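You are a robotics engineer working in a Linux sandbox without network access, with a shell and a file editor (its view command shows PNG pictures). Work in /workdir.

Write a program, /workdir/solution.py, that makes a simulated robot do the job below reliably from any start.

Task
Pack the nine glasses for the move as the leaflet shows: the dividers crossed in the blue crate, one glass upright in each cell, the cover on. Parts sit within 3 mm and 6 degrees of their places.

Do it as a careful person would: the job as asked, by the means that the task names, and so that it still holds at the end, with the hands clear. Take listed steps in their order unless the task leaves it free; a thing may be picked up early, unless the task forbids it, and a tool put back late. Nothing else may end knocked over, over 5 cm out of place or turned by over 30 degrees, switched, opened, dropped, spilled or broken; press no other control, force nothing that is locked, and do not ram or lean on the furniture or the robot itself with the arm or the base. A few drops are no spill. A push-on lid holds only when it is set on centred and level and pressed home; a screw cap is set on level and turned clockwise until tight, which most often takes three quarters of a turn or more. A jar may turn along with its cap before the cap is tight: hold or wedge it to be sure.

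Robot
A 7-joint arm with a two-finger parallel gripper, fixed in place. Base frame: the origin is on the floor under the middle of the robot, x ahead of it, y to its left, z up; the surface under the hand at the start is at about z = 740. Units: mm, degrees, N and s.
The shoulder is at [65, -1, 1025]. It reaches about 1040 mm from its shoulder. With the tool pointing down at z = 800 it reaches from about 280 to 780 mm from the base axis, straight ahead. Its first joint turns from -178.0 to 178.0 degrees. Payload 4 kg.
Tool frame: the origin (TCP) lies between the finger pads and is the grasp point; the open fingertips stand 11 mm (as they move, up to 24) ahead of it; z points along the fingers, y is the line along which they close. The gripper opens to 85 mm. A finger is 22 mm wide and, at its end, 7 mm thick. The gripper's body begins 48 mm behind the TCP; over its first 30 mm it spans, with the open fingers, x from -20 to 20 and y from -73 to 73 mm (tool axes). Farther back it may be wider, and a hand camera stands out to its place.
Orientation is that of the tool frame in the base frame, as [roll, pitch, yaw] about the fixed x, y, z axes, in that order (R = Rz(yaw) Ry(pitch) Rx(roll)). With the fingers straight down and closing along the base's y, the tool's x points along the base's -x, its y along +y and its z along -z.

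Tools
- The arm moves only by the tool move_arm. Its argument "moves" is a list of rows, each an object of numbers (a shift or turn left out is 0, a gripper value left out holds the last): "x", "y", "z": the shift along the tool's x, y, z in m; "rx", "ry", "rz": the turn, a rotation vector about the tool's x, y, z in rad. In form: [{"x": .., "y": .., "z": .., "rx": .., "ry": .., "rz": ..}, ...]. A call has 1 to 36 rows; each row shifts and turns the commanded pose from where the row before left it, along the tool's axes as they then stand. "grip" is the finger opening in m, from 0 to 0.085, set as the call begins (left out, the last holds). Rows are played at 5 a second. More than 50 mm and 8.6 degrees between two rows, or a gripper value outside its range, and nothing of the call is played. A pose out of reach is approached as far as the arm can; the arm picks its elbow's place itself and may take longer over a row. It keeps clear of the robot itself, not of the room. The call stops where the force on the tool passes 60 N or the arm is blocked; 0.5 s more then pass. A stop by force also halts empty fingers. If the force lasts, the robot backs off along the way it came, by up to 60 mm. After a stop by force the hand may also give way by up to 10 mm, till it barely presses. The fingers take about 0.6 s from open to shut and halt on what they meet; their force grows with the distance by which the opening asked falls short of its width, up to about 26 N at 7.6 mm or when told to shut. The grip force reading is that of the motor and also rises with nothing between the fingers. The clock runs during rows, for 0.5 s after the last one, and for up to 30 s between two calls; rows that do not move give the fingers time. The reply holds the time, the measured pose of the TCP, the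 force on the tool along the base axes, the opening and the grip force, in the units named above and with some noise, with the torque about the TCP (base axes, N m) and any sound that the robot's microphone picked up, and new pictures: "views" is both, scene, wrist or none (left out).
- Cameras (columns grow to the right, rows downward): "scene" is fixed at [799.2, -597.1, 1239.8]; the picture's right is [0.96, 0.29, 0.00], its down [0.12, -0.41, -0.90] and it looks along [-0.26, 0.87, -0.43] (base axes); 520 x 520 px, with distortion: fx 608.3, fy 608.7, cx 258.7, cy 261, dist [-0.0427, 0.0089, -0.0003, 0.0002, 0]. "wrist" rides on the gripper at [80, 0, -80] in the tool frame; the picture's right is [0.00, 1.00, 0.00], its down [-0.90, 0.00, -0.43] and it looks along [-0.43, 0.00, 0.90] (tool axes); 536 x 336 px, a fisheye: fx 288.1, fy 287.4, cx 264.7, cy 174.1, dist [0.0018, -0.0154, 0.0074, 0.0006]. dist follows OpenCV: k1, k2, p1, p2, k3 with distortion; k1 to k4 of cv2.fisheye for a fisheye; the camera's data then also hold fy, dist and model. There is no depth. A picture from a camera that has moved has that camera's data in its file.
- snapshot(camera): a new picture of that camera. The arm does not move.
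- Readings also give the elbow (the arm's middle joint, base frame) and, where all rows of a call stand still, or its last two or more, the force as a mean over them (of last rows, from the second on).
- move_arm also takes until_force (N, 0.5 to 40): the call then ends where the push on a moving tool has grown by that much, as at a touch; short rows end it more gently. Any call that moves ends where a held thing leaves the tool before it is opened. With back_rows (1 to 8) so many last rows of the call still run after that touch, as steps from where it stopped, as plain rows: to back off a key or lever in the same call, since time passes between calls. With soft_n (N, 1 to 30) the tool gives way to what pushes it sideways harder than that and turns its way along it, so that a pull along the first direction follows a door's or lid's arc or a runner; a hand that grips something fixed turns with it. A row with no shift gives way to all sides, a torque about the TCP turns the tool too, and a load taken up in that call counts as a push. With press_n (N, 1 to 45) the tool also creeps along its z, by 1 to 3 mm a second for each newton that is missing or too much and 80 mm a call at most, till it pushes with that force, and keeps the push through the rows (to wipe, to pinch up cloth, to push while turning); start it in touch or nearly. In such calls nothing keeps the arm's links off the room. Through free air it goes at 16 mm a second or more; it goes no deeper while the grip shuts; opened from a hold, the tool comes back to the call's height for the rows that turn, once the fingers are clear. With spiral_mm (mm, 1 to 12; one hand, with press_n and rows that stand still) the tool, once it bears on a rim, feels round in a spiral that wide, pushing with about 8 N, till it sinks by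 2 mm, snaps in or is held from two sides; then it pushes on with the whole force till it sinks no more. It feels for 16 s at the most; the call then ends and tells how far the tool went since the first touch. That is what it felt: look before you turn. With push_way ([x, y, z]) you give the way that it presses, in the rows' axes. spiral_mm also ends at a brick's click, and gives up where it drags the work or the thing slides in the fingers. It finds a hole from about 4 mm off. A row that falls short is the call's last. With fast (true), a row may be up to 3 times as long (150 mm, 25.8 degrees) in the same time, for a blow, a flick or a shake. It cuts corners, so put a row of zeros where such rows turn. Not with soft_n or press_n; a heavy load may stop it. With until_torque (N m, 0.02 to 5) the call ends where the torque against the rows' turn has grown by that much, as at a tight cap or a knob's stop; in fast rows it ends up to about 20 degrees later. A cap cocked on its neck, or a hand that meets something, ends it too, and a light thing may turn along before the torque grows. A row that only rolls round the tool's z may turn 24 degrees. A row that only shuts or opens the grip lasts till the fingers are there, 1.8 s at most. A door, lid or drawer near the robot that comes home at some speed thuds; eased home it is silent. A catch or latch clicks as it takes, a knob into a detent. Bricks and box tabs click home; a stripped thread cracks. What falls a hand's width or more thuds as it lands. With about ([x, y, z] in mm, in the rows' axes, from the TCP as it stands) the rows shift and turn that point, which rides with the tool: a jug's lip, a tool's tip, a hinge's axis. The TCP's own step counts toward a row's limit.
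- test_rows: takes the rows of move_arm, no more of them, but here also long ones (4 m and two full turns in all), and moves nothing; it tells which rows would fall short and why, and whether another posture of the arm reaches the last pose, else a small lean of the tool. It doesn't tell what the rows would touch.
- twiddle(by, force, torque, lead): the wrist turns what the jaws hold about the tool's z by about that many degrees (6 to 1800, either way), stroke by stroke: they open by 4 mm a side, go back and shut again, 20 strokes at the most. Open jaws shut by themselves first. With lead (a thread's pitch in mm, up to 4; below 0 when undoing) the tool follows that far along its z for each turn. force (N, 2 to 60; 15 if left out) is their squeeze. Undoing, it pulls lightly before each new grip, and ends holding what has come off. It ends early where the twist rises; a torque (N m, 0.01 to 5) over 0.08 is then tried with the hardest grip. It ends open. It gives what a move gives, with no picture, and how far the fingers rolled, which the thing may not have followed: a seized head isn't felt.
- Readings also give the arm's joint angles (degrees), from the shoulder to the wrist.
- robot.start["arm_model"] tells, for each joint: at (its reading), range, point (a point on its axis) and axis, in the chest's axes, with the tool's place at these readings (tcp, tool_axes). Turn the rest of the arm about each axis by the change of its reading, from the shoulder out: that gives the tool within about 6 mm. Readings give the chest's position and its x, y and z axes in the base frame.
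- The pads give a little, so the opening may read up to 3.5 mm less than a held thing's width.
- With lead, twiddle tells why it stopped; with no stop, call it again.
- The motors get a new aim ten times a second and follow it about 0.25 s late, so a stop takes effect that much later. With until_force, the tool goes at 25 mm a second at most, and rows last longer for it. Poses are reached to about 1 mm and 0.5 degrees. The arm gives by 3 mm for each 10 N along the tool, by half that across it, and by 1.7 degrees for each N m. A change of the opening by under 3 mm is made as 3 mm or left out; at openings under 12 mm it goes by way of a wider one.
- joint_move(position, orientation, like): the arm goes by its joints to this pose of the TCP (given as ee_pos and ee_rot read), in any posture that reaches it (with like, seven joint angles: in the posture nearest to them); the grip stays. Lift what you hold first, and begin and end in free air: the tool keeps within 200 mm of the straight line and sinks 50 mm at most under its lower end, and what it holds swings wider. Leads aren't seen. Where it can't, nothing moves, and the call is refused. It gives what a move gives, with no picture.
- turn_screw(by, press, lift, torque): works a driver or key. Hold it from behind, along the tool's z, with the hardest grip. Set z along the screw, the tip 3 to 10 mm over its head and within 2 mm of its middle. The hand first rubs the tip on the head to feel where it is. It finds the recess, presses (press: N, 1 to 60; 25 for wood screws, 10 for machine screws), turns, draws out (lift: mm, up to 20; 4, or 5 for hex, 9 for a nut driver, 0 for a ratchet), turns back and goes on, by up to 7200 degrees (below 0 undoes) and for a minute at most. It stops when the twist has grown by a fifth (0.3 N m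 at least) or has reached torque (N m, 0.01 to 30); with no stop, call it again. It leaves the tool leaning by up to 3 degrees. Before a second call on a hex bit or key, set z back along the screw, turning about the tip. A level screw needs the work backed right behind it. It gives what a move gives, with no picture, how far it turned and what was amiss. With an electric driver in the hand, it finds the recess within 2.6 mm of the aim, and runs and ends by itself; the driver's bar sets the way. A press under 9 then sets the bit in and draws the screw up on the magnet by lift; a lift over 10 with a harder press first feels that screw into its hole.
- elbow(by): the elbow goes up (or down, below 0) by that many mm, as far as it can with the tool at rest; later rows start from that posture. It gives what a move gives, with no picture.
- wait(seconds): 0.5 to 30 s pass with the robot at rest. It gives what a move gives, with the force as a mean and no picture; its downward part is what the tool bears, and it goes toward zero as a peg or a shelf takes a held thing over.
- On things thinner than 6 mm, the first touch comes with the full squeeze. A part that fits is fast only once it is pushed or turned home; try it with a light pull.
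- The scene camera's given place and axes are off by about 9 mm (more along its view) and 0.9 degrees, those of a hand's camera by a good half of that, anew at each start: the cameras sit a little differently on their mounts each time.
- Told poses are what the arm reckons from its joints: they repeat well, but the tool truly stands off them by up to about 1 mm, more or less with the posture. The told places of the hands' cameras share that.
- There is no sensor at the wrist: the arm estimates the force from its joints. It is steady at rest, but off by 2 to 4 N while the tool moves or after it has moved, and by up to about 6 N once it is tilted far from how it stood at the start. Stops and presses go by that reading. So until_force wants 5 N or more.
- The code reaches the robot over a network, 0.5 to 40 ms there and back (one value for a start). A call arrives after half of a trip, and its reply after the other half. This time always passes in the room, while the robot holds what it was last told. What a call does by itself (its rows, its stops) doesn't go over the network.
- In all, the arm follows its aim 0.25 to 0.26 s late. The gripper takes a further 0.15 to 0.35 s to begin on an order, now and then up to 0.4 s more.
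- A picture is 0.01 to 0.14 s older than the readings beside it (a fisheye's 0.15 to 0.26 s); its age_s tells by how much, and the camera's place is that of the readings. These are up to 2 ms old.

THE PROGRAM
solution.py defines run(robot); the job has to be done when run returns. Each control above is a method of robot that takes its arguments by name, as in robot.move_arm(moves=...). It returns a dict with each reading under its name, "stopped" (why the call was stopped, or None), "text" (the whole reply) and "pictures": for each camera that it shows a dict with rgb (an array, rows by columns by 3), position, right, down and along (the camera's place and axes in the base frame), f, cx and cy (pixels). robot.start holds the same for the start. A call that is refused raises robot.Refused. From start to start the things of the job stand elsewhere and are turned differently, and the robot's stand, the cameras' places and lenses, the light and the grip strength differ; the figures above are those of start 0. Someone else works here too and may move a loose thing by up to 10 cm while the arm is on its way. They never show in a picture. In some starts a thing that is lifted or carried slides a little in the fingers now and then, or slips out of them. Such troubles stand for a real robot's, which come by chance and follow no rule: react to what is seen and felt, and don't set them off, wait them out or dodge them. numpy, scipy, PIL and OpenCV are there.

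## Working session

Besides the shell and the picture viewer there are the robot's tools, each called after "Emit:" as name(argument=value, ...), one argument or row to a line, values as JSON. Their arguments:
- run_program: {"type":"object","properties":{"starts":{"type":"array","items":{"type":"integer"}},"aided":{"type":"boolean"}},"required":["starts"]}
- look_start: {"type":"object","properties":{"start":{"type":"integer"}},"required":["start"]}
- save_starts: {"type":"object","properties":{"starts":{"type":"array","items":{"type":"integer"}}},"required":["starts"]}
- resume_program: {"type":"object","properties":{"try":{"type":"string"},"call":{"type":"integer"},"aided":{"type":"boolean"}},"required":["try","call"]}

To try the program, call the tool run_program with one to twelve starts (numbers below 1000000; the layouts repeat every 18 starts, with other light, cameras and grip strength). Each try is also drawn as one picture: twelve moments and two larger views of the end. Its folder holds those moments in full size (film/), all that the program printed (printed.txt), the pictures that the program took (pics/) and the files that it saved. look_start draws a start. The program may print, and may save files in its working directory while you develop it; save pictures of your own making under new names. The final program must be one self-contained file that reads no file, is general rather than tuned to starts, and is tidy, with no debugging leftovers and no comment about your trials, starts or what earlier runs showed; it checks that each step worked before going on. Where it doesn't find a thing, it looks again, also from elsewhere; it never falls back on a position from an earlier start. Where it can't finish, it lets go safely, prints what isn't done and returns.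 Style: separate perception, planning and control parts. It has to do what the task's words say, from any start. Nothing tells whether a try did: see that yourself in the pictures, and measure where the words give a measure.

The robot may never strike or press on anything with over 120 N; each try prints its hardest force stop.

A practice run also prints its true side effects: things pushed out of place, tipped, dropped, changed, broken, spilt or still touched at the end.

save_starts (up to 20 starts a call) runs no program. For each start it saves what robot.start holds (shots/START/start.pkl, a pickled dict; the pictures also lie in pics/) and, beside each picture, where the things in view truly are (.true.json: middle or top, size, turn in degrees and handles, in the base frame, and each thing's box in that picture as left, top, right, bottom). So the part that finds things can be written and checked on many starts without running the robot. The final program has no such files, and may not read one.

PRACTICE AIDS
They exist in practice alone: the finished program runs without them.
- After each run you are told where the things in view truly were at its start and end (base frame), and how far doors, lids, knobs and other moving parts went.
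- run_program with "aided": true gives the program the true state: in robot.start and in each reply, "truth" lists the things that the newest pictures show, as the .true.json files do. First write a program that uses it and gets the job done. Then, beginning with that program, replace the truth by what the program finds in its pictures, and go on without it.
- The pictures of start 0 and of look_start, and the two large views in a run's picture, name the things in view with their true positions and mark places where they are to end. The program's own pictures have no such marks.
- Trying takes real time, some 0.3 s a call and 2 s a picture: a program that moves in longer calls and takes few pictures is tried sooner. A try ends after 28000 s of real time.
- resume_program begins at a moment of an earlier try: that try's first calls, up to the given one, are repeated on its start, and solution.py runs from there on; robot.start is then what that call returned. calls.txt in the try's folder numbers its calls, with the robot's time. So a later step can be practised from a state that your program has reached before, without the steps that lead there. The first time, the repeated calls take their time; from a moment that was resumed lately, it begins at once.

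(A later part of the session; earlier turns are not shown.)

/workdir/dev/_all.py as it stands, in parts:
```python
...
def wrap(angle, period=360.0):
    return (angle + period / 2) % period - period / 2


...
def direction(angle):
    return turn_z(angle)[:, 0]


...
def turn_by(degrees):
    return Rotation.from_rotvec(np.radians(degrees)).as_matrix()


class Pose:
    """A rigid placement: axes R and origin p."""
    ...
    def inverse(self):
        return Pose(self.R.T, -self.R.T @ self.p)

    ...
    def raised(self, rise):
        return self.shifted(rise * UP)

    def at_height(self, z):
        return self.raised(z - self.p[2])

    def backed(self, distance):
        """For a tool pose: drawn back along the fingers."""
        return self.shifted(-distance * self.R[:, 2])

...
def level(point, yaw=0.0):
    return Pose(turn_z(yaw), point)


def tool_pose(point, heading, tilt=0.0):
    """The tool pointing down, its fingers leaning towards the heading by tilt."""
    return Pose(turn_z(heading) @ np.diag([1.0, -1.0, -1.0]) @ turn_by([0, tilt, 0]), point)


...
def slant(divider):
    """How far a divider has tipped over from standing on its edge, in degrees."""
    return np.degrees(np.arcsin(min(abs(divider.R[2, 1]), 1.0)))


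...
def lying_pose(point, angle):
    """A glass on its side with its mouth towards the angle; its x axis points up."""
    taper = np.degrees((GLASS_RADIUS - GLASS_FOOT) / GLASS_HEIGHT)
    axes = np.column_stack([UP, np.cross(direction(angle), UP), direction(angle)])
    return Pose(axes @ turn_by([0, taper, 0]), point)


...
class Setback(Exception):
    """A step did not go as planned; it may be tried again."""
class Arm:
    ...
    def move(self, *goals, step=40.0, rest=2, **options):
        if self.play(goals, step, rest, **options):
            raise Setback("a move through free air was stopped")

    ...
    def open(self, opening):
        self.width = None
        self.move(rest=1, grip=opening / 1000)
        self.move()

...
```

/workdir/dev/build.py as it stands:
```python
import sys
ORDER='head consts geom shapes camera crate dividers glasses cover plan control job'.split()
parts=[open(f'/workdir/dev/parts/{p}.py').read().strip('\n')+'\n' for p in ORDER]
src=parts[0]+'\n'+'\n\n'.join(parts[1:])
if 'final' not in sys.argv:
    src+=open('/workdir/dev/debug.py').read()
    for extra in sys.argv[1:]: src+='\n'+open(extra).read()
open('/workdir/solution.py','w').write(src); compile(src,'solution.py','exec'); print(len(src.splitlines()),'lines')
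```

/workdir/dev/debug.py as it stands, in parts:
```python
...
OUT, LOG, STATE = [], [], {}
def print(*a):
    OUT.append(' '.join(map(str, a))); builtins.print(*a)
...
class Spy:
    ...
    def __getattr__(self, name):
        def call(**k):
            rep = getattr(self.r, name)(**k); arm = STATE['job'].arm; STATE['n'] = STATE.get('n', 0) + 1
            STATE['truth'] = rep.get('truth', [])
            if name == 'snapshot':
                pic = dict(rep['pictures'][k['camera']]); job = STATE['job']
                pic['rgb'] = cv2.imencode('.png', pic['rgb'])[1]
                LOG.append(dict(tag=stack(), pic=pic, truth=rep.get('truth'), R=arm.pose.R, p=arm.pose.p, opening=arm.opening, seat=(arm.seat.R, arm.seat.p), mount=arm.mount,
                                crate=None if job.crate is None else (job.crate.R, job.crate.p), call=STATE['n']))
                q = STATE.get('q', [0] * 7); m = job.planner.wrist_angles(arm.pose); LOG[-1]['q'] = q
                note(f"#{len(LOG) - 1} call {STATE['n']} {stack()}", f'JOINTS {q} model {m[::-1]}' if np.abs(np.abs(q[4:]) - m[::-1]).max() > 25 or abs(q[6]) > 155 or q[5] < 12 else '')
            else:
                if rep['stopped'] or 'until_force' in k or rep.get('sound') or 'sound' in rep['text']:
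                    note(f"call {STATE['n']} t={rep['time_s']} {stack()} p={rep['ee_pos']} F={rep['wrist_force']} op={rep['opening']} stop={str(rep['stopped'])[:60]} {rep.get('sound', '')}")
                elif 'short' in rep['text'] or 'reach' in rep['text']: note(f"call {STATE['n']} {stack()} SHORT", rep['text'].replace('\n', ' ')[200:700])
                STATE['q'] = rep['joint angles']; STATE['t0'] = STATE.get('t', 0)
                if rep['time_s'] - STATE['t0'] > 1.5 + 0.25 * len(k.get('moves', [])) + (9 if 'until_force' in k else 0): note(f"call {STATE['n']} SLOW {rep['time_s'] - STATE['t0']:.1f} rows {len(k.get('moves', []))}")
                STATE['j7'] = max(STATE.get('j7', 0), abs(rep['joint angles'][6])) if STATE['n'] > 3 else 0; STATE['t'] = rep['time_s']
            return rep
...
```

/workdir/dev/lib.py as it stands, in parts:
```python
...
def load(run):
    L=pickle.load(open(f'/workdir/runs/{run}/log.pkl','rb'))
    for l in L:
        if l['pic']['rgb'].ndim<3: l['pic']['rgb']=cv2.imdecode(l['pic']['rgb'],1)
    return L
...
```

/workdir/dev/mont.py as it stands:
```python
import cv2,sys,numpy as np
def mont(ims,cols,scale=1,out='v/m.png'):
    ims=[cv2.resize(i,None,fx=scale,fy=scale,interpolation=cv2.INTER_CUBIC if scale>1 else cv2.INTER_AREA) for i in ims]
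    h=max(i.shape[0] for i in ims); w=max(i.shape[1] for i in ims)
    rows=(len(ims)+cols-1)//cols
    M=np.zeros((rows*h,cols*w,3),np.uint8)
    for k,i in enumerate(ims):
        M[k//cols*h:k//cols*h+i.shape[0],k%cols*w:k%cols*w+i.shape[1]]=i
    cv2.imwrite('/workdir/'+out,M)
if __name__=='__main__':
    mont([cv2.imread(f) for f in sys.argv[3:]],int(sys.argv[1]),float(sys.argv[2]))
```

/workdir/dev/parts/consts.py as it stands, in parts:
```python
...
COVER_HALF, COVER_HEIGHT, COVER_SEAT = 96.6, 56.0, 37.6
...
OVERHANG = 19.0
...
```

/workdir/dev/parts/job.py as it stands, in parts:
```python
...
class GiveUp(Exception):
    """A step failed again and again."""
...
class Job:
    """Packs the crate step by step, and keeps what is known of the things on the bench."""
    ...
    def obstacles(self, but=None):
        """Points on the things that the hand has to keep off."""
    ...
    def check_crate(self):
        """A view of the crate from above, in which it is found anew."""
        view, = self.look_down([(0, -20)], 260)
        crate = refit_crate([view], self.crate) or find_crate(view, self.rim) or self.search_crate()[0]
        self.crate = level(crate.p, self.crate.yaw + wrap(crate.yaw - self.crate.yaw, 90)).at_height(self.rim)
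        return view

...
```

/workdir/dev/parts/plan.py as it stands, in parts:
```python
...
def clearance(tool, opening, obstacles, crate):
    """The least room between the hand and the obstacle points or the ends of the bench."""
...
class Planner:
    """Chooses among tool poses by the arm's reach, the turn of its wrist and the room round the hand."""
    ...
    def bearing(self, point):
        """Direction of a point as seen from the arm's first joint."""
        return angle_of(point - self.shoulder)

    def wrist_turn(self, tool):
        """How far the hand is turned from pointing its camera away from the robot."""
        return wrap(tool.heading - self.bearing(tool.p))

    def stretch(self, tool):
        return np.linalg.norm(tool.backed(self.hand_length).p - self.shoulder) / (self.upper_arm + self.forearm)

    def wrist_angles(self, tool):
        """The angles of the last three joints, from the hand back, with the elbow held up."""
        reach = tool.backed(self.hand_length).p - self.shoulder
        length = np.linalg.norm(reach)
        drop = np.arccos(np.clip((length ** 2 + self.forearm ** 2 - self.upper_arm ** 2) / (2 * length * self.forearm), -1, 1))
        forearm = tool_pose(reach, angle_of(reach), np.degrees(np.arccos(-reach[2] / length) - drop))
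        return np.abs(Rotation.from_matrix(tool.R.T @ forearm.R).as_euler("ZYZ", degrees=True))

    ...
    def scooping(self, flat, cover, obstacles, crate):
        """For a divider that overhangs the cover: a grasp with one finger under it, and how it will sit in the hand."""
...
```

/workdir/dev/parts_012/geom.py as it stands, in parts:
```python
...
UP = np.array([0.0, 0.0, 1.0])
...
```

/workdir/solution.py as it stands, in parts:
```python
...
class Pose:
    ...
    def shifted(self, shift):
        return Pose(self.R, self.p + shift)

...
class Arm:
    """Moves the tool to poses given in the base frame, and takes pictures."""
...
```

```bash
cd /workdir/dev; python - <<'E'
from lib import *
import json
for k in (1,12,14):
    s=pickle.load(open(f'/workdir/shots/{k}/start.pkl','rb')); P=Planner(s); T={}
    if k==1: print(s['arm_model']['range'])
    for f in glob.glob(f'/workdir/shots/{k}/pics/*.true.json'):
        j=json.load(open(f)); j=j if isinstance(j,list) else j.get('things',j)
        for t in j: T[(t['name'],tuple(t['centre']))]=t
    T=list(T.values()); ds=sorted([t['centre'] for t in T if 'divider' in t['name']]); C=level(np.array(ds[0])-143*direction(-45),-45).at_height(804.4)
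    class R: start=s
    J=Job(R); J.crate=C; cv=[t for t in T if 'cover' in t['name']][0]; cover=J.cover=level(cv['centre'],cv['yaw']).raised(14)
    J.glasses=[level(t['centre']) if t['tilt']<45 else lying_pose(t['centre'],132) for t in T if 'juice' in t['name']]
    D=[level(d,45) for d in ds]; J.dividers=[(d,True) for d in D[2:]]; ob=J.obstacles()
    print(k)
    for side in (0,90,180,270):
        flat=cover@level(np.zeros(3),side)@level([0,COVER_HALF+OVERHANG-25,2]); print(' side',round(wrap(flat.yaw+90-P.bearing(flat.p))),'R',int(np.linalg.norm(flat.p[:2]-[60,0])),'scoop',P.scooping(flat,cover,ob,C) is not None,end=' ')
        for slope in (30,40):
          for h in (0,180):
            edge = flat @ Pose(turn_by([slope - 90, 0, 0]), [0, 25, -2]); g=edge@level([0,-30.5,-25])@tool_pose([0,0,33],h,0)
            print(P.wrist_angles(g).round().astype(int),round(P.wrist_turn(g)),round(P.stretch(g),2),round(clearance(g,66,ob,C)),end='; ')
        print('\n      pinch',[(h,t,round(P.stretch((flat@tool_pose([0,0,20],h,t)).raised(45)),2),round(P.wrist_turn(flat@tool_pose([0,0,20],h,t)))) for h in (0,180) for t in (0,18,36)])
E
```

```text
[[-175.0, 175.0], [-126.0, 126.0], [-175.0, 175.0], [2.0, 145.0], [-175.0, 175.0], [-117.0, 117.0], [-175.0, 175.0]]
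1
 side -98 R 794 scoop False [172  99  59] 173 1.1 14; [ 8 99 59] -7 1.1 14; [174  98  50] 173 1.09 16; [ 6 98 50] -7 1.09 16; 
      pinch [(0, 0, np.float64(1.1), 172), (0, 18, np.float64(1.23), 172), (0, 36, np.float64(1.33), 172), (180, 0, np.float64(1.1), -8), (180, 18, np.float64(0.97), -8), (180, 36, np.float64(0.85), -8)]
 side -13 R 900 scoop False [109 147  16] -103 1.6 -73; [ 71 147  16] 77 1.6 -73; [106 139  12] -103 1.56 -47; [ 74 139  12] 77 1.56 -47; 
      pinch [(0, 0, np.float64(1.24), -103), (0, 18, np.float64(1.28), -103), (0, 36, np.float64(1.31), -103), (180, 0, np.float64(1.24), 77), (180, 18, np.float64(1.22), 77), (180, 36, np.float64(1.2), 77)]
 side 69 R 839 scoop False [ 22 120  53] -22 1.33 -65; [158 120  53] 158 1.33 -65; [ 23 116  45] -21 1.3 -38; [157 116  45] 159 1.3 -38; 
      pinch [(0, 0, np.float64(1.16), -21), (0, 18, np.float64(1.04), -21), (0, 36, np.float64(0.92), -21), (180, 0, np.float64(1.16), 159), (180, 18, np.float64(1.28), 159), (180, 36, np.float64(1.38), 159)]
 side 164 R 725 scoop True [ 74  40 143] 73 0.63 5; [106  40 143] -107 0.63 5; [ 55  23 126] 73 0.67 11; [125  23 126] -107 0.67 11; 
      pinch [(0, 0, np.float64(1.01), 74), (0, 18, np.float64(0.98), 74), (0, 36, np.float64(0.96), 74), (180, 0, np.float64(1.01), -106), (180, 18, np.float64(1.05), -106), (180, 36, np.float64(1.09), -106)]
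12
 side 142 R 747 scoop True [45 47 95] 51 0.75 9; [135  47  95] -129 0.75 9; [25 39 78] 51 0.78 16; [155  39  78] -129 0.78 16; 
      pinch [(0, 0, np.float64(1.04), 52), (0, 18, np.float64(0.96), 52), (0, 36, np.float64(0.89), 52), (180, 0, np.float64(1.04), -128), (180, 18, np.float64(1.12), -128), (180, 36, np.float64(1.19), -128)]
 side -119 R 772 scoop True [158  71  66] 152 0.93 14; [22 71 66] -28 0.93 14; [168  68  55] 152 0.94 16; [12 68 55] -28 0.94 16; 
      pinch [(0, 0, np.float64(1.07), 151), (0, 18, np.float64(1.18), 151), (0, 36, np.float64(1.28), 151), (180, 0, np.float64(1.07), -29), (180, 18, np.float64(0.96), -29), (180, 36, np.float64(0.85), -29)]
 side -31 R 896 scoop False [130 141  34] -121 1.56 -129; [ 50 141  34] 59 1.56 -129; [126 135  27] -121 1.52 -100; [ 54 135  27] 59 1.52 -100; 
      pinch [(0, 0, np.float64(1.24), -121), (0, 18, np.float64(1.31), -121), (0, 36, np.float64(1.37), -121), (180, 0, np.float64(1.24), 59), (180, 18, np.float64(1.17), 59), (180, 36, np.float64(1.12), 59)]
 side 51 R 874 scoop False [ 33 131  46] -40 1.47 -156; [147 131  46] 140 1.47 -156; [ 37 126  38] -40 1.43 -126; [143 126  38] 140 1.43 -126; 
      pinch [(0, 0, np.float64(1.21), -39), (0, 18, np.float64(1.11), -39), (0, 36, np.float64(1.02), -39), (180, 0, np.float64(1.21), 141), (180, 18, np.float64(1.31), 141), (180, 36, np.float64(1.4), 141)]
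14
 side -67 R 834 scoop False [157 121  53] -156 1.33 -49; [ 23 121  53] 24 1.33 -49; [155 118  44] -157 1.3 -24; [ 25 118  44] 23 1.3 -24; 
      pinch [(0, 0, np.float64(1.15), -157), (0, 18, np.float64(1.27), -157), (0, 36, np.float64(1.37), -157), (180, 0, np.float64(1.15), 23), (180, 18, np.float64(1.03), 23), (180, 36, np.float64(0.92), 23)]
 side 15 R 890 scoop False [ 69 147  18] -75 1.59 -38; [111 147  18] 105 1.59 -38; [ 72 139  14] -75 1.54 -13; [108 139  14] 105 1.54 -13; 
      pinch [(0, 0, np.float64(1.23), -75), (0, 18, np.float64(1.2), -75), (0, 36, np.float64(1.18), -75), (180, 0, np.float64(1.23), 105), (180, 18, np.float64(1.27), 105), (180, 36, np.float64(1.3), 105)]
 side 100 R 782 scoop True [ 7 98 59] 9 1.07 0; [173  98  59] -171 1.07 0; [ 5 97 50] 9 1.06 8; [175  97  50] -171 1.06 8; 
      pinch [(0, 0, np.float64(1.09), 10), (0, 18, np.float64(0.96), 10), (0, 36, np.float64(0.83), 10), (180, 0, np.float64(1.09), -170), (180, 18, np.float64(1.21), -170), (180, 36, np.float64(1.32), -170)]
 side -161 R 717 scoop True [108  41 138] 109 0.62 14; [ 72  41 138] -71 0.62 14; [127  25 121] 109 0.66 16; [ 53  25 121] -71 0.66 16; 
      pinch [(0, 0, np.float64(1.0), 109), (0, 18, np.float64(1.04), 109), (0, 36, np.float64(1.09), 109), (180, 0, np.float64(1.0), -71), (180, 18, np.float64(0.96), -71), (180, 36, np.float64(0.94), -71)]
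```

```bash
cd /workdir/dev; cat > inj3.py <<'E'
_carry = Job.carry
def div_truth(job): return [(job.crate.inverse()(t['centre']).round().tolist(), t['yaw'], t['tilt']) for t in STATE['truth'] if 'divider' in t['name']]
def drop_carry(self, goal):
    arm = self.arm; rng = STATE.setdefault('rng', np.random.default_rng(int(abs(arm.mount[0]) * 1e6)))
    k = STATE.setdefault('k', rng.integers(1, 5))
    if self.steps[0][0] == f'divider {k}' and 'dropped' not in STATE:
        STATE['dropped'] = 1
        side = rng.choice([-1, 1]); u = self.crate.R[:, 0]
        arm.move(arm.pose.raised(22), step=25.0)
        foot = arm.pose.p - 42 * UP
        turn = Pose(turn_by(np.cross(UP, u) * side * 12), foot + u * side * rng.uniform(2, 5)) @ Pose(np.eye(3), -foot)
        arm.move(turn @ arm.pose); arm.open(12); arm.move(arm.pose.backed(50))
        print('DROP', k, side)
        raise Setback('injected drop')
    _carry(self, goal)
Job.carry = drop_carry
_rec = Job.recount_dividers
def spy_rec(self):
    _rec(self); ci = self.crate.inverse()
    print('  found', [(ci(d.p).round().tolist(), round(slant(d)), s) for d, s in self.dividers][-1:], 'truth', [t for t in div_truth(self) if t[0][0] > 95])
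Job.recount_dividers = spy_rec
_pack = Job.pack_glass
def stop_pack(self, cell):
    self.check_crate(); print('dividers', div_truth(self)); self.steps = self.steps[:1]; raise GiveUp()
Job.pack_glass = stop_pack
E
python build.py inj3.py
```

```text
1643 lines
```

Emit:
run_program(
  starts=[36,38,39,40,41,43],
  aided=true,
)

```text
start 36: the program ran to its end; ended at 282 s after 179 calls; force stops 0; side effects: none; picture: runs/013_start36/film.png
truly, at the start (base frame, mm): card divider middle [610.0, 175.0, 777.0], turned 45.0 degrees; card divider middle [632.0, 153.0, 777.0], turned 45.0 degrees; card divider middle [654.0, 131.0, 777.0], turned 45.0 degrees; card divider middle [676.0, 109.0, 777.0], turned 45.0 degrees; juice glass middle [135.0, 449.0, 791.0], turned 47.0 degrees; juice glass middle [238.0, 516.0, 791.0], turned -9.0 degrees; juice glass middle [310.0, 550.0, 791.0], turned -45.0 degrees; juice glass middle [224.0, 387.0, 791.0], turned -91.0 degrees; juice glass middle [298.0, 427.0, 791.0], turned 50.0 degrees; juice glass middle [369.0, 491.0, 791.0], turned -45.0 degrees; juice glass middle [288.0, 262.0, 791.0], turned 9.0 degrees; juice glass middle [369.0, 372.0, 791.0], turned -45.0 degrees; juice glass middle [403.0, 185.0, 791.0], turned 45.0 degrees; crate cover middle [793.0, 27.0, 794.0], turned -24.0 degrees
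truly, at the end (base frame, mm): card divider middle [529.0, 296.0, 782.0], turned -45.0 degrees; card divider middle [487.0, 254.0, 782.0], turned -45.0 degrees; card divider middle [530.0, 254.0, 782.0], turned 45.0 degrees; card divider middle [487.0, 296.0, 782.0], turned -135.0 degrees; juice glass middle [135.0, 449.0, 791.0], turned 47.0 degrees; juice glass middle [238.0, 516.0, 791.0], turned -9.0 degrees; juice glass middle [310.0, 550.0, 791.0], turned -45.0 degrees; juice glass middle [224.0, 387.0, 791.0], turned -91.0 degrees; juice glass middle [298.0, 427.0, 791.0], turned 50.0 degrees; juice glass middle [369.0, 491.0, 791.0], turned -45.0 degrees; juice glass middle [288.0, 262.0, 791.0], turned 9.0 degrees; juice glass middle [369.0, 372.0, 791.0], turned -45.0 degrees; juice glass middle [403.0, 185.0, 791.0], turned 45.0 degrees; crate cover middle [793.0, 27.0, 794.0], turned -24.0 degrees; glass crate middle [508.0, 275.0, 779.0], turned -45.0 degrees; black work board middle [534.0, 251.0, 754.0], turned -45.0 degrees
DROP 4 1
divider 4: injected drop
  found [([245.0, 1.0, -13.0], 15, False)] truth [([247.0, 0.0, -11.0], 46.0, 166)]
  found [([236.0, 3.0, -19.0], 0, False)] truth [([238.0, 3.0, -18.0], 46.0, 174)]
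dividers [([0.0, 29.0, -22.0], -45.0, 0), ([0.0, -31.0, -22.0], -45.0, 0), ([31.0, -0.0, -22.0], 45.0, 180), ([-29.0, -1.0, -22.0], -135.0, 180)]
Not done: glass 1
time 281.5 j7 136.7 pics 45

start 38: the program ran to its end; ended at 298 s after 198 calls; force stops 0; side effects: none; picture: runs/013_start38/film.png
truly, at the start (base frame, mm): card divider middle [610.0, 104.0, 777.0], turned 45.0 degrees; card divider middle [632.0, 82.0, 777.0], turned 45.0 degrees; card divider middle [654.0, 60.0, 777.0], turned 45.0 degrees; card divider middle [676.0, 38.0, 777.0], turned 45.0 degrees; juice glass middle [191.0, 361.0, 791.0], turned -45.0 degrees; juice glass middle [243.0, 404.0, 791.0], turned -32.0 degrees; juice glass middle [254.0, 613.0, 764.0], turned -137.0 degrees; juice glass middle [248.0, 288.0, 791.0], turned 132.0 degrees; juice glass middle [310.0, 361.0, 791.0], turned -45.0 degrees; juice glass middle [369.0, 420.0, 791.0], turned -45.0 degrees; juice glass middle [217.0, 574.0, 764.0], turned 37.0 degrees; juice glass middle [122.0, 491.0, 764.0], turned 40.0 degrees; juice glass middle [429.0, 361.0, 791.0], turned -45.0 degrees; crate cover middle [718.0, -117.0, 794.0], turned -147.0 degrees; glass crate middle [509.0, 205.0, 779.0], turned -45.0 degrees; black work board middle [534.0, 180.0, 754.0], turned -45.0 degrees
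truly, at the end (base frame, mm): card divider middle [530.0, 226.0, 782.0], turned -45.0 degrees; card divider middle [488.0, 184.0, 782.0], turned -45.0 degrees; card divider middle [530.0, 183.0, 782.0], turned 45.0 degrees; card divider middle [488.0, 226.0, 782.0], turned 45.0 degrees; juice glass middle [191.0, 361.0, 791.0], turned -45.0 degrees; juice glass middle [243.0, 404.0, 791.0], turned -32.0 degrees; juice glass middle [254.0, 613.0, 764.0], turned -137.0 degrees; juice glass middle [248.0, 288.0, 791.0], turned 132.0 degrees; juice glass middle [310.0, 361.0, 791.0], turned -45.0 degrees; juice glass middle [369.0, 420.0, 791.0], turned -45.0 degrees; juice glass middle [217.0, 574.0, 764.0], turned 37.0 degrees; juice glass middle [122.0, 491.0, 764.0], turned 40.0 degrees; juice glass middle [429.0, 361.0, 791.0], turned -45.0 degrees; crate cover middle [718.0, -117.0, 794.0], turned -147.0 degrees; glass crate middle [509.0, 205.0, 779.0], turned -45.0 degrees; black work board middle [534.0, 180.0, 754.0], turned -45.0 degrees
DROP 4 -1
divider 4: injected drop
  found [([202.0, 0.0, -36.0], 89, True)] truth [([203.0, -1.0, -34.0], 44.0, 90)]
  found [([287.0, -60.0, 6.0], 90, False)] truth [([288.0, -62.0, 8.0], 33.0, 90)]
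dividers [([0.0, 28.0, -22.0], -45.0, 0), ([-0.0, -31.0, -22.0], -45.0, 0), ([30.0, -2.0, -22.0], 45.0, 180), ([-30.0, -2.0, -22.0], 45.0, 180)]
Not done: glass 1
time 297.7 j7 135.2 pics 50

start 39: the program ran to its end; ended at 334 s after 224 calls; force stops 0; side effects: none; picture: runs/013_start39/film.png
truly, at the start (base frame, mm): card divider middle [646.0, 69.0, 777.0], turned 45.0 degrees; card divider middle [667.0, 47.0, 777.0], turned 45.0 degrees; card divider middle [689.0, 25.0, 777.0], turned 45.0 degrees; card divider middle [711.0, 3.0, 777.0], turned 45.0 degrees; juice glass middle [238.0, 323.0, 791.0], turned -152.0 degrees; juice glass middle [282.0, 407.0, 791.0], turned -135.0 degrees; juice glass middle [345.0, 444.0, 791.0], turned -45.0 degrees; juice glass middle [286.0, 266.0, 791.0], turned -45.0 degrees; juice glass middle [345.0, 325.0, 791.0], turned -45.0 degrees; juice glass middle [404.0, 385.0, 791.0], turned -45.0 degrees; juice glass middle [489.0, 18.0, 791.0], turned 60.0 degrees; juice glass middle [396.0, 250.0, 791.0], turned 143.0 degrees; juice glass middle [464.0, 325.0, 791.0], turned -45.0 degrees; crate cover middle [811.0, -135.0, 794.0], turned -176.0 degrees; glass crate middle [544.0, 170.0, 779.0], turned -45.0 degrees; black work board middle [569.0, 145.0, 754.0], turned -45.0 degrees
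truly, at the end (base frame, mm): card divider middle [565.0, 190.0, 782.0], turned -45.0 degrees; card divider middle [523.0, 148.0, 782.0], turned -45.0 degrees; card divider middle [523.0, 191.0, 782.0], turned 45.0 degrees; card divider middle [565.0, 148.0, 782.0], turned 45.0 degrees; juice glass middle [238.0, 323.0, 791.0], turned -152.0 degrees; juice glass middle [282.0, 407.0, 791.0], turned -135.0 degrees; juice glass middle [345.0, 444.0, 791.0], turned -45.0 degrees; juice glass middle [286.0, 266.0, 791.0], turned -45.0 degrees; juice glass middle [345.0, 325.0, 791.0], turned -45.0 degrees; juice glass middle [404.0, 385.0, 791.0], turned -45.0 degrees; juice glass middle [489.0, 18.0, 791.0], turned 60.0 degrees; juice glass middle [396.0, 250.0, 791.0], turned 143.0 degrees; juice glass middle [464.0, 325.0, 791.0], turned -45.0 degrees; crate cover middle [811.0, -135.0, 794.0], turned -176.0 degrees; glass crate middle [544.0, 170.0, 779.0], turned -45.0 degrees; black work board middle [569.0, 145.0, 754.0], turned -45.0 degrees
DROP 3 1
divider 3: injected drop
  found [([224.0, 0.0, -16.0], 36, False)] truth [([223.0, 0.0, -16.0], 45.0, 144), ([235.0, -1.0, -28.0], 45.0, 177)]
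divider 3: the divider has moved
  found [] truth [([224.0, 0.0, -16.0], 45.0, 144), ([236.0, -1.0, -28.0], 45.0, 177)]
divider 3: no divider that can be taken is in sight
  found [([225.0, 0.0, -17.0], 36, False)] truth [([224.0, -0.0, -16.0], 45.0, 144), ([236.0, -1.0, -28.0], 45.0, 177)]
divider 3: the fingers did not close on the part
  found [([236.0, -1.0, -28.0], 1, False)] truth [([204.0, 2.0, -28.0], 45.0, 180), ([235.0, -0.0, -28.0], 45.0, 180)]
divider 4: no divider that can be taken is in sight
  found [([205.0, 1.0, -31.0], 0, False)] truth [([204.0, 1.0, -28.0], 45.0, 180)]
dividers [([-1.0, 29.0, -23.0], -45.0, 0), ([-1.0, -31.0, -23.0], -45.0, 0), ([-31.0, -0.0, -23.0], 45.0, 180), ([29.0, -1.0, -23.0], 45.0, 180)]
Not done: glass 1
time 333.5 j7 130.9 pics 70

start 40: the program ran to its end; ended at 374 s after 223 calls; force stops 0; side effects: none; picture: runs/013_start40/film.png
truly, at the start (base frame, mm): card divider middle [539.0, 175.0, 777.0], turned 45.0 degrees; card divider middle [561.0, 153.0, 777.0], turned 45.0 degrees; card divider middle [583.0, 131.0, 777.0], turned 45.0 degrees; card divider middle [605.0, 109.0, 777.0], turned 45.0 degrees; juice glass middle [95.0, 480.0, 791.0], turned -55.0 degrees; juice glass middle [216.0, 513.0, 791.0], turned -31.0 degrees; juice glass middle [181.0, 678.0, 764.0], turned 41.0 degrees; juice glass middle [180.0, 372.0, 791.0], turned -45.0 degrees; juice glass middle [239.0, 431.0, 791.0], turned -45.0 degrees; juice glass middle [298.0, 491.0, 791.0], turned -45.0 degrees; juice glass middle [230.0, 287.0, 791.0], turned -102.0 degrees; juice glass middle [274.0, 220.0, 791.0], turned -133.0 degrees; juice glass middle [358.0, 431.0, 791.0], turned -45.0 degrees; crate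 cover middle [745.0, 20.0, 794.0], turned 54.0 degrees; black work board middle [463.0, 251.0, 754.0], turned -45.0 degrees; glass crate middle [438.0, 276.0, 779.0], turned -45.0 degrees
truly, at the end (base frame, mm): card divider middle [458.0, 297.0, 782.0], turned -45.0 degrees; card divider middle [537.0, 177.0, 770.0], turned 45.0 degrees; card divider middle [583.0, 131.0, 777.0], turned 45.0 degrees; card divider middle [605.0, 109.0, 777.0], turned 45.0 degrees; juice glass middle [95.0, 480.0, 791.0], turned -55.0 degrees; juice glass middle [216.0, 513.0, 791.0], turned -31.0 degrees; juice glass middle [181.0, 678.0, 764.0], turned 41.0 degrees; juice glass middle [180.0, 372.0, 791.0], turned -45.0 degrees; juice glass middle [239.0, 431.0, 791.0], turned -45.0 degrees; juice glass middle [298.0, 491.0, 791.0], turned -45.0 degrees; juice glass middle [230.0, 287.0, 791.0], turned -102.0 degrees; juice glass middle [274.0, 220.0, 791.0], turned -133.0 degrees; juice glass middle [358.0, 431.0, 791.0], turned -45.0 degrees; crate cover middle [745.0, 20.0, 794.0], turned 54.0 degrees
DROP 2 -1
divider 2: injected drop
  found [([139.0, -0.0, -36.0], 89, True)] truth [([138.0, -2.0, -34.0], 45.0, 90), ([203.0, -2.0, -27.0], 45.0, 180), ([234.0, -1.0, -27.0], 45.0, 180)]
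divider 2: no divider that can be taken is in sight
  found [([236.0, -1.0, -27.0], 0, False)] truth [([138.0, -2.0, -34.0], 45.0, 90), ([203.0, -2.0, -27.0], 45.0, 180), ([234.0, -2.0, -27.0], 45.0, 180)]
divider 2: no divider that can be taken is in sight
  found [([139.0, -0.0, -36.0], 89, False)] truth [([138.0, -2.0, -34.0], 45.0, 90), ([203.0, -2.0, -27.0], 45.0, 180), ([234.0, -2.0, -27.0], 45.0, 180)]
divider 2: no divider that can be taken is in sight
  found [([205.0, -1.0, -27.0], 0, False)] truth [([138.0, -2.0, -34.0], 45.0, 90), ([203.0, -2.0, -27.0], 45.0, 180), ([234.0, -2.0, -27.0], 45.0, 180)]
divider 2: no divider that can be taken is in sight
  found [([139.0, -0.0, -36.0], 90, True)] truth [([138.0, -1.0, -34.0], 45.0, 90), ([203.0, -1.0, -27.0], 45.0, 180), ([234.0, -1.0, -27.0], 45.0, 180)]
divider 2: no divider that can be taken is in sight
  found [([205.0, 0.0, -27.0], 0, False)] truth [([138.0, -1.0, -34.0], 45.0, 90), ([203.0, -1.0, -27.0], 45.0, 180), ([234.0, -1.0, -27.0], 45.0, 180)]
divider 2: no divider that can be taken is in sight
  found [([140.0, -1.0, -36.0], 89, True)] truth [([139.0, -1.0, -34.0], 45.0, 90), ([204.0, -1.0, -27.0], 45.0, 180), ([235.0, -1.0, -27.0], 45.0, 180)]
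divider 2: no divider that can be taken is in sight
  found [([235.0, 0.0, -27.0], 0, False)] truth [([138.0, -1.0, -34.0], 45.0, 90), ([203.0, -1.0, -27.0], 45.0, 180), ([235.0, -1.0, -27.0], 45.0, 180)]
divider 2: no divider that can be taken is in sight
  found [([139.0, -1.0, -36.0], 90, True)] truth [([138.0, -2.0, -34.0], 45.0, 90), ([203.0, -2.0, -27.0], 45.0, 180), ([234.0, -2.0, -27.0], 45.0, 180)]
divider 2: no divider that can be taken is in sight
Not done: divider 2, divider 3, divider 4, glass 1, glass 2, glass 3, glass 4, glass 5, glass 6, glass 7, glass 8, glass 9, checking the cells, the cover
time 374.2 j7 147.5 pics 98

start 41: the program ran to its end; ended at 505 s after 351 calls; force stops 0; side effects: none; picture: runs/013_start41/film.png
truly, at the start (base frame, mm): card divider middle [504.0, 210.0, 777.0], turned 45.0 degrees; card divider middle [526.0, 188.0, 777.0], turned 45.0 degrees; card divider middle [548.0, 166.0, 777.0], turned 45.0 degrees; card divider middle [570.0, 144.0, 777.0], turned 45.0 degrees; juice glass middle [62.0, 464.0, 791.0], turned 146.0 degrees; juice glass middle [122.0, 548.0, 791.0], turned -128.0 degrees; juice glass middle [204.0, 586.0, 791.0], turned -45.0 degrees; juice glass middle [134.0, 382.0, 791.0], turned -55.0 degrees; juice glass middle [195.0, 448.0, 791.0], turned -81.0 degrees; juice glass middle [263.0, 526.0, 791.0], turned -45.0 degrees; juice glass middle [215.0, 262.0, 791.0], turned 92.0 degrees; juice glass middle [281.0, 199.0, 791.0], turned -134.0 degrees; juice glass middle [322.0, 467.0, 791.0], turned -45.0 degrees; crate cover middle [684.0, 36.0, 794.0], turned 73.0 degrees; glass crate middle [403.0, 311.0, 779.0], turned -45.0 degrees; black work board middle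 [428.0, 286.0, 754.0], turned -45.0 degrees
truly, at the end (base frame, mm): card divider middle [424.0, 332.0, 782.0], turned -45.0 degrees; card divider middle [382.0, 290.0, 782.0], turned -45.0 degrees; card divider middle [424.0, 290.0, 782.0], turned 45.0 degrees; card divider middle [382.0, 332.0, 782.0], turned 45.0 degrees; juice glass middle [62.0, 464.0, 791.0], turned 146.0 degrees; juice glass middle [122.0, 548.0, 791.0], turned -128.0 degrees; juice glass middle [204.0, 586.0, 791.0], turned -45.0 degrees; juice glass middle [134.0, 382.0, 791.0], turned -55.0 degrees; juice glass middle [195.0, 448.0, 791.0], turned -81.0 degrees; juice glass middle [263.0, 526.0, 791.0], turned -45.0 degrees; juice glass middle [215.0, 262.0, 791.0], turned 92.0 degrees; juice glass middle [281.0, 199.0, 791.0], turned -134.0 degrees; juice glass middle [322.0, 467.0, 791.0], turned -45.0 degrees; crate cover middle [684.0, 36.0, 794.0], turned 73.0 degrees; glass crate middle [403.0, 311.0, 779.0], turned -45.0 degrees; black work board middle [428.0, 287.0, 754.0], turned -45.0 degrees
DROP 3 1
divider 3: injected drop
  found [([224.0, -0.0, -17.0], 35, False)] truth [([225.0, 0.0, -13.0], 45.0, 145), ([237.0, -0.0, -26.0], 45.0, 176)]
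divider 3: the divider has moved
  found [] truth [([226.0, 0.0, -13.0], 45.0, 145), ([238.0, -0.0, -26.0], 45.0, 176)]
divider 3: no divider that can be taken is in sight
  found [([224.0, 0.0, -16.0], 35, False)] truth [([225.0, 0.0, -13.0], 45.0, 145), ([237.0, -0.0, -26.0], 45.0, 176)]
divider 3: the divider does not tip upright
  found [([221.0, -1.0, -21.0], 46, False)] truth [([220.0, 0.0, -17.0], 45.0, 139), ([238.0, -1.0, -26.0], 45.0, 176)]
divider 3: the divider does not tip upright
  found [([221.0, -0.0, -20.0], 45, False)] truth [([220.0, 1.0, -17.0], 45.0, 139), ([238.0, -0.0, -26.0], 45.0, 176)]
divider 3: the divider does not tip upright
  found [([220.0, 0.0, -20.0], 43, False)] truth [([220.0, 1.0, -17.0], 45.0, 141), ([237.0, 0.0, -26.0], 45.0, 178)]
divider 3: the divider does not tip upright
  found [([204.0, 0.0, -29.0], 0, False)] truth [([205.0, 1.0, -26.0], 45.0, 180), ([236.0, 0.0, -26.0], 45.0, 180)]
divider 4: no divider that can be taken is in sight
  found [([235.0, 0.0, -29.0], 0, False)] truth [([235.0, -0.0, -26.0], 45.0, 180)]
divider 4: the part slipped out of the fingers
  found [([200.0, 2.0, -13.0], 0, False)] truth [([201.0, 2.0, -10.0], 65.0, 180)]
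divider 4: the part does not go all the way down
  found [([198.0, 2.0, -13.0], 0, False)] truth [([198.0, 3.0, -10.0], 65.0, 180)]
dividers [([0.0, 29.0, -21.0], -45.0, 0), ([0.0, -30.0, -21.0], -45.0, 0), ([30.0, -0.0, -21.0], 45.0, 180), ([-29.0, -0.0, -21.0], 45.0, 180)]
Not done: glass 1
time 505.1 j7 140.0 pics 106

start 43: the program ran to its end; ended at 612 s after 416 calls; force stops 0; side effects: none; picture: runs/013_start43/film.png
truly, at the start (base frame, mm): card divider middle [575.0, 210.0, 777.0], turned 45.0 degrees; card divider middle [597.0, 188.0, 777.0], turned 45.0 degrees; card divider middle [619.0, 166.0, 777.0], turned 45.0 degrees; card divider middle [641.0, 144.0, 777.0], turned 45.0 degrees; juice glass middle [168.0, 452.0, 791.0], turned -126.0 degrees; juice glass middle [122.0, 514.0, 791.0], turned 62.0 degrees; juice glass middle [276.0, 663.0, 791.0], turned -57.0 degrees; juice glass middle [242.0, 386.0, 791.0], turned -35.0 degrees; juice glass middle [274.0, 467.0, 791.0], turned -45.0 degrees; juice glass middle [334.0, 526.0, 791.0], turned -45.0 degrees; juice glass middle [386.0, 188.0, 791.0], turned -60.0 degrees; juice glass middle [108.0, 618.0, 764.0], turned -136.0 degrees; juice glass middle [328.0, 407.0, 791.0], turned -146.0 degrees; crate cover middle [745.0, 7.0, 794.0], turned -49.0 degrees; glass crate middle [474.0, 311.0, 779.0], turned -45.0 degrees; black work board middle [499.0, 286.0, 754.0], turned -45.0 degrees
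truly, at the end (base frame, mm): card divider middle [494.0, 333.0, 782.0], turned -45.0 degrees; card divider middle [451.0, 291.0, 782.0], turned -45.0 degrees; card divider middle [493.0, 290.0, 782.0], turned 45.0 degrees; card divider middle [617.0, 177.0, 770.0], turned 45.0 degrees; juice glass middle [168.0, 452.0, 791.0], turned -126.0 degrees; juice glass middle [122.0, 514.0, 791.0], turned 62.0 degrees; juice glass middle [276.0, 663.0, 791.0], turned -57.0 degrees; juice glass middle [242.0, 386.0, 791.0], turned -35.0 degrees; juice glass middle [274.0, 467.0, 791.0], turned -45.0 degrees; juice glass middle [334.0, 526.0, 791.0], turned -45.0 degrees; juice glass middle [386.0, 188.0, 791.0], turned -60.0 degrees; juice glass middle [328.0, 407.0, 791.0], turned -146.0 degrees; crate cover middle [745.0, 7.0, 794.0], turned -49.0 degrees; black work board middle [499.0, 286.0, 754.0], turned -45.0 degrees; glass crate middle [473.0, 312.0, 779.0], turned -45.0 degrees; leaflet middle [719.0, 489.0, 873.0], turned -45.0 degrees
DROP 4 -1
divider 4: injected drop
  found [([202.0, 0.0, -35.0], 90, True)] truth [([203.0, 1.0, -34.0], 45.0, 90)]
divider 4: the cover has moved
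  found [([202.0, 0.0, -36.0], 90, True)] truth [([202.0, 0.0, -34.0], 45.0, 90)]
divider 4: the cover has moved
  found [([199.0, 2.0, -36.0], 90, False)] truth [([200.0, 2.0, -34.0], 45.0, 90)]
divider 4: the cover has moved
  found [([199.0, 2.0, -36.0], 89, False)] truth [([200.0, 2.0, -34.0], 45.0, 90)]
divider 4: the cover has moved
  found [([199.0, 3.0, -35.0], 89, True)] truth [([200.0, 3.0, -34.0], 45.0, 90)]
divider 4: the cover has moved
  found [([198.0, 3.0, -36.0], 89, True)] truth [([198.0, 3.0, -34.0], 45.0, 90)]
divider 4: the cover has moved
  found [([197.0, 5.0, -36.0], 89, True)] truth [([197.0, 5.0, -34.0], 45.0, 90)]
divider 4: the cover has moved
  found [([196.0, 6.0, -36.0], 89, True)] truth [([196.0, 4.0, -34.0], 45.0, 90)]
divider 4: the cover has moved
  found [([196.0, 5.0, -35.0], 89, False)] truth [([196.0, 6.0, -34.0], 45.0, 90)]
divider 4: the cover has moved
Not done: divider 4, glass 1, glass 2, glass 3, glass 4, glass 5, glass 6, glass 7, glass 8, glass 9, checking the cells, the cover
time 611.9 j7 137.0 pics 120
```

```bash
cd /workdir/runs; for k in 39 41; do echo == $k; sed -n '/DROP/,$p' 013_start$k/out.txt | grep -v 'look/go\|found' | cut -c1-190 | head -60; done; echo == 43;  sed -n '/DROP/,$p' 013_start43/out.txt | grep -v 'look/go\|found' | cut -c1-190 | head -14;  echo == 38;  sed -n '/DROP/,$p' 013_start38/out.txt | grep -v 'look/go\|found' | cut -c1-190 | head -24
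```

```text
== 39
DROP 3 1
divider 3: injected drop
      top 0.02 [0.  2.8 4. ] 2.4
    call 111 SLOW 5.8 rows 8
    #32 call 112 set_divider/fetch_divider/take_divider/grip_divider/go JOINTS [-9.9, 60.5, -34.6, 44.1, 30.0, 81.8, 31.5] model [ 0.  78.3 44.2]
      fit 0.43 [the divider has moved] in crate [238.7  -1.  -27.4] up [0. 0.] - truth [ 1.9 -2.6  0.2] tilt 177
divider 3: the divider has moved
      top 0.02 [ 0.  -2.9 -5.5] 0.6
    call 125 SLOW 6.3 rows 10
divider 3: no divider that can be taken is in sight
      top 0.04 [ 0.  -4.3 -8.6] 0.5
    call 143 SLOW 5.3 rows 9
    #48 call 144 set_divider/fetch_divider/take_divider/right_divider/go JOINTS [-9.8, 61.7, -35.2, 42.6, 30.7, 82.2, 31.6] model [ 0.1 78.7 44.2]
    call 145 t=226.8 set_divider/fetch_divider/take_divider/right_divider/surround p=[724.0, 9.0, 828.1] F=[1.5, -1.5, -0.9] op=18.0 stop=None 
    call 146 t=230.8 set_divider/fetch_divider/take_divider/right_divider p=[703.5, 29.4, 835.3] F=[2.3, -3.1, 3.2] op=18.4 stop=None 
divider 3: the fingers did not close on the part
      top 0.02 [  0.   -4.3 -10. ] 0.3
    call 164 SLOW 5.3 rows 9
    #55 call 165 set_divider/fetch_divider/take_divider/grip_divider/go JOINTS [-10.1, 59.8, -35.2, 46.0, 31.2, 80.2, 30.2] model [ 0.7 76.5 43.6]
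      fit 0.87 [the divider has moved] in crate [235.8  -0.6 -28.2] up [ 0. -1.] - truth [ 0.7 -1.1 -0.6] tilt 180
    call 167 t=259.6 set_divider/fetch_divider/take_divider/grip_divider/surround p=[719.1, 10.6, 793.0] F=[1.1, -1.5, 0.1] op=18.4 stop=None 
    #56 call 173 set_divider/align JOINTS [-3.3, 46.9, -36.9, 81.7, 29.9, 61.5, 5.7] model [ 0.  56.4 28.2]
      fit 0.86 [the part does not sit ] in crate [30.   0.2 35.9] up [ 0.1 -0.1] - truth [ 0.7 -0.  -0.4] tilt 180
    call 178 t=275.6 set_divider/lower p=[573.5, 155.1, 798.5] F=[0.4, -0.3, 0.7] op=4.1 stop=stopped in row 15: the force on the tool changed by as much  
      top 0.89 [ 0.  -0.   0.9] 0.2
divider 4: no divider that can be taken is in sight
      top 0.02 [0.  3.2 5. ] 0.5
    call 200 SLOW 5.4 rows 9
    #65 call 201 set_divider/fetch_divider/take_divider/grip_divider/go JOINTS [-10.5, 57.7, -37.3, 52.2, 31.6, 77.7, 26.4] model [ 0.1 73.5 42.2]
      fit 0.84 [the divider has moved] in crate [204.6  -0.  -30.6] up [-0.  -0.1] - truth [-0.6 -1.6 -3. ] tilt 180
    call 203 t=307.3 set_divider/fetch_divider/take_divider/grip_divider/surround p=[699.3, 33.1, 791.0] F=[-0.3, -0.5, 0.1] op=18.0 stop=None 
    #66 call 209 set_divider/align JOINTS [1.1, 44.7, -38.1, 87.0, 30.9, 59.2, -2.5] model [ 0.6 53.5 21.6]
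      fit 0.86 [the part does not sit ] in crate [-28.6   1.7  36.2] up [-0.  -0.4] - truth [ 0.1 -0.5 -3.2] tilt 180
    call 214 t=323.1 set_divider/lower p=[532.2, 198.4, 796.0] F=[-1.5, -1.3, 5.6] op=4.1 stop=None 
      top 0.88 [ 0.   0.5 -1. ] 0.2
dividers [([-1.0, 29.0, -23.0], -45.0, 0), ([-1.0, -31.0, -23.0], -45.0, 0), ([-31.0, -0.0, -23.0], 45.0, 180), ([29.0, -1.0, -23.0], 45.0, 180)]
Not done: glass 1
time 333.5 j7 130.9 pics 70
== 41
DROP 3 1
divider 3: injected drop
      top 0.02 [-0.   2.8  5.8] 0.7
    call 119 SLOW 5.1 rows 8
    #32 call 120 set_divider/fetch_divider/take_divider/grip_divider/go 
      fit 0.37 [the divider has moved] in crate [238.9   0.8 -27.4] up [0. 0.] - truth [ 2.2 -0.6 -1.2] tilt 176
divider 3: the divider has moved
      top 0.02 [-0.  -3.5 -3.2] 1.3
    call 133 SLOW 5.5 rows 10
divider 3: no divider that can be taken is in sight
      top 0.05 [-0.   1.9 16.6] 1.7
    call 151 SLOW 5.7 rows 9
    #48 call 152 set_divider/fetch_divider/take_divider/right_divider/go 
    call 153 t=225.4 set_divider/fetch_divider/take_divider/right_divider/surround p=[581.8, 150.8, 826.9] F=[-0.3, 0.6, 1.6] op=18.4 stop=None 
    call 154 t=229.2 set_divider/fetch_divider/take_divider/right_divider p=[565.0, 166.6, 834.7] F=[1.3, -0.2, 3.4] op=18.4 stop=stopped in row 16: the force on the tool changed by as much 
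divider 3: the divider does not tip upright
      top 0.01 [-0.   1.7  5.7] 1.8
    call 168 SLOW 5.9 rows 10
    #55 call 169 set_divider/fetch_divider/take_divider/right_divider/go 
    call 174 t=256.9 set_divider/fetch_divider/take_divider/right_divider/surround p=[579.3, 150.1, 826.4] F=[0.0, -0.7, 0.0] op=18.4 stop=None 
    call 175 t=260.1 set_divider/fetch_divider/take_divider/right_divider p=[567.6, 162.4, 831.6] F=[2.4, -0.4, 2.4] op=18.4 stop=stopped in row 13: the force on the tool changed by as much 
divider 3: the divider does not tip upright
      top 0.02 [ 0.  -2.9 -5.5] 0.9
    call 189 SLOW 5.5 rows 10
    #62 call 190 set_divider/fetch_divider/take_divider/right_divider/go 
    call 191 t=282.4 set_divider/fetch_divider/take_divider/right_divider/surround p=[580.6, 150.3, 826.3] F=[-0.3, -0.8, 1.8] op=18.4 stop=None 
    call 192 t=285.7 set_divider/fetch_divider/take_divider/right_divider p=[567.4, 164.5, 832.7] F=[1.6, -3.5, 1.9] op=18.4 stop=stopped in row 14: the force on the tool changed by as much 
divider 3: the divider does not tip upright
      top 0.02 [0.  1.5 6. ] 0.8
    call 206 SLOW 5.0 rows 9
    #69 call 207 set_divider/fetch_divider/take_divider/right_divider/go 
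    call 209 t=308.7 set_divider/fetch_divider/take_divider/right_divider/surround p=[578.4, 152.7, 826.5] F=[0.5, -0.9, 1.1] op=18.4 stop=None 
    call 210 t=312.0 set_divider/fetch_divider/take_divider/right_divider p=[563.9, 167.7, 833.0] F=[1.3, 0.3, 2.3] op=18.4 stop=stopped in row 14: the force on the tool changed by as much  
divider 3: the divider does not tip upright
      top 0.01 [ 0.  -3.3 -4.6] 1.7
    call 224 SLOW 5.2 rows 9
    #76 call 225 set_divider/fetch_divider/take_divider/grip_divider/go 
      fit 0.93 [the divider has moved] in crate [204.4   1.  -28.5] up [0.1 0.3] - truth [-0.4  0.6 -2.3] tilt 180
    call 227 t=335.4 set_divider/fetch_divider/take_divider/grip_divider/surround p=[555.8, 176.5, 791.5] F=[0.5, -0.3, 1.4] op=17.6 stop=None 
    #77 call 233 set_divider/align 
      fit 0.93 [the part does not sit ] in crate [28.9  0.2 37.3] up [ 0.  -0.1] - truth [-0.9 -0.1 -2.4] tilt 180
    call 238 t=350.8 set_divider/lower p=[431.6, 298.2, 796.4] F=[0.5, -1.0, 1.3] op=4.0 stop=stopped in row 15: the force on the tool changed by as much  
      top 0.89 [0.  0.4 0.9] 0.3
divider 4: no divider that can be taken is in sight
      top 0.02 [0.  2.4 6.7] 0.3
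    call 260 SLOW 11.0 rows 32
    #86 call 261 set_divider/fetch_divider/take_divider/grip_divider/go 
      fit 0.88 [the divider has moved] in crate [234.6  -0.2 -29.2] up [-0.   0.2] - truth [-0.5  0.3 -3. ] tilt 180
    call 263 t=387.1 set_divider/fetch_divider/take_divider/grip_divider/surround p=[559.6, 136.7, 790.8] F=[1.3, -0.7, 1.0] op=18.4 stop=None 
    call 268 t=393.5 set_divider/drop_carry/carry p=[524.5, 179.5, 887.0] F=[0.7, 0.7, 0.9] op=0.0 stop=stopped in row 6: the held thing left the tool; the commande 
divider 4: the part slipped out of the fingers
      top 0.02 [ 0.  -3.8 -5.5] 1.0
    call 284 SLOW 5.6 rows 11
    #93 call 285 set_divider/fetch_divider/take_divider/grip_divider/go 
      fit 0.88 [the divider has moved] in crate [200.4   1.9 -13. ] up [-0.  -0.1] - truth [-0.6  0.1 -2.8] tilt 180
    call 287 t=422.1 set_divider/fetch_divider/take_divider/grip_divider/surround p=[550.1, 181.8, 807.4] F=[-0.4, 0.3, 1.4] op=17.6 stop=None 
    #94 call 293 set_divider/align 
      fit 0.92 [the part does not sit ] in crate [-29.9  -0.9  36.9] up [-0.2 -0.3] - truth [-1.6 -0.5  3.1] tilt 178
    call 298 t=435.8 set_divider/lower p=[391.0, 340.3, 843.8] F=[0.2, -0.9, 0.5] op=4.0 stop=stopped in row 6: the force on the tool changed by as much a 
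    call 301 t=439.6 set_divider/lower p=[390.0, 339.7, 834.6] F=[0.7, -0.4, 1.8] op=4.0 stop=stopped in row 6: the force on the tool changed by as much a 
== 43
DROP 4 -1
divider 4: injected drop
      top 0.02 [0.  1.9 9.8] 2.1
    call 136 SLOW 4.8 rows 5
    call 140 SLOW 5.8 rows 13
    #38 call 141 set_divider/fetch_divider/take_divider/lay_out_divider/take_flat/go 
      fit 0.87 [the divider has moved] in crate [202.2   0.7 -35.1] up [  0.2 -57.3] - truth [-0.4  0.5 -1.5] tilt 90
    call 146 t=222.5 set_divider/fetch_divider/take_divider/lay_out_divider/take_flat/surround p=[616.2, 168.8, 787.0] F=[0.3, -0.4, 1.2] op=66.0 stop=None 
    call 147 SLOW 1.8 rows 1
    #39 call 151 set_divider/fetch_divider/take_divider/lay_out_divider 
      fit 0.35 [the cover has moved] in crate [406.9 -22.5   4.7] up [-0.1  0. ] - truth [-0.4  1.1 14.4] tilt 0
divider 4: the cover has moved
    call 153 t=234.3 let_go p=[616.7, 169.8, 786.8] F=[-0.2, -1.0, 7.7] op=49.9 stop=None 
      top 0.02 [ 0.  -4.8 -6.3] 0.6
== 38
DROP 4 -1
divider 4: injected drop
      top 0.02 [0.  1.2 2.9] 4.0
    call 135 SLOW 4.7 rows 5
    call 139 SLOW 6.2 rows 12
    #38 call 140 set_divider/fetch_divider/take_divider/lay_out_divider/take_flat/go 
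      fit 0.86 [the divider has moved] in crate [202.4  -0.2 -35.7] up [  0.2 -57.3] - truth [ 0.4  1.2 -2.2] tilt 90
    call 145 t=226.1 set_divider/fetch_divider/take_divider/lay_out_divider/take_flat/surround p=[652.5, 64.1, 786.0] F=[0.3, 2.1, 2.3] op=66.4 stop=None 
    #39 call 150 set_divider/fetch_divider/take_divider/lay_out_divider 
      fit 0.61 [the cover has moved] in crate [375.5 -80.6   4. ] up [-0.2  0. ] - truth [ 1.1  0.9 13.5] tilt 0
    call 155 t=238.6 set_divider/fetch_divider/take_divider/lay_out_divider/lower p=[671.3, -40.0, 830.1] F=[-1.0, -0.3, 2.7] op=49.9 stop=stopped in row 6: the force on the tool changed by 
    call 166 SLOW 5.3 rows 7
    #45 call 171 set_divider/fetch_divider/take_divider/scoop_divider/take_flat/go JOINTS [61.0, 65.1, 56.3, 95.1, 20.3, 33.3, -14.5] model [74.1 64.1 51.3]
      fit 0.84 [the divider has moved] in crate [288.5 -59.4   5.7] up [ -0.1 -57.3] - truth [ 2.5  1.4 -2.8] tilt 90
    call 173 t=266.8 set_divider/fetch_divider/take_divider/scoop_divider/take_flat/surround p=[674.3, -19.8, 836.9] F=[0.7, 0.1, 2.2] op=65.9 stop=None 
    #46 call 179 set_divider/align 
      fit 0.76 [the part does not sit ] in crate [-29.1  -1.   38.6] up [0.2 0.1] - truth [0.8 1.7 8.1] tilt 178
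    call 184 t=283.7 set_divider/lower p=[497.8, 235.9, 824.1] F=[-2.0, 1.0, 1.7] op=4.0 stop=stopped in row 13: the force on the tool changed by as much  
    call 187 t=287.1 set_divider/lower p=[498.1, 235.8, 824.2] F=[-0.8, 2.7, 2.4] op=4.0 stop=stopped in row 4: the force on the tool changed by as much a 
      top 0.93 [0.  0.6 0.3] 0.6
dividers [([0.0, 28.0, -22.0], -45.0, 0), ([-0.0, -31.0, -22.0], -45.0, 0), ([30.0, -2.0, -22.0], 45.0, 180), ([-30.0, -2.0, -22.0], 45.0, 180)]
Not done: glass 1
time 297.7 j7 135.2 pics 50
```

```bash
cd /workdir/dev; python build.py final; cat >> ../solution.py <<'E'

def run(robot):
    arm = Arm(robot, Planner(robot.start)); p0 = arm.pose; u = direction(-45)
    for k in range(1, 16):
        s = 2.0 * k; z = np.interp(s, [0, 7, 14.5, 22, 29], [0, 2.5, 6, 8, 8.4])
        arm.move(p0.shifted(-s * u + z * UP))
        r = robot.move_arm(moves=[{"x": 0.0}] * 2, views="wrist")
        print(k, r['ee_pos'], r['wrist_force'], [(round(float(np.dot(np.subtract(t['centre'], [403, 311, 0]), u)), 1), t['centre'][2], t['tilt']) for t in r['truth'] if 'divider' in t['name'] and t['centre'][0] > 500])
E
```

```text
1539 lines
```

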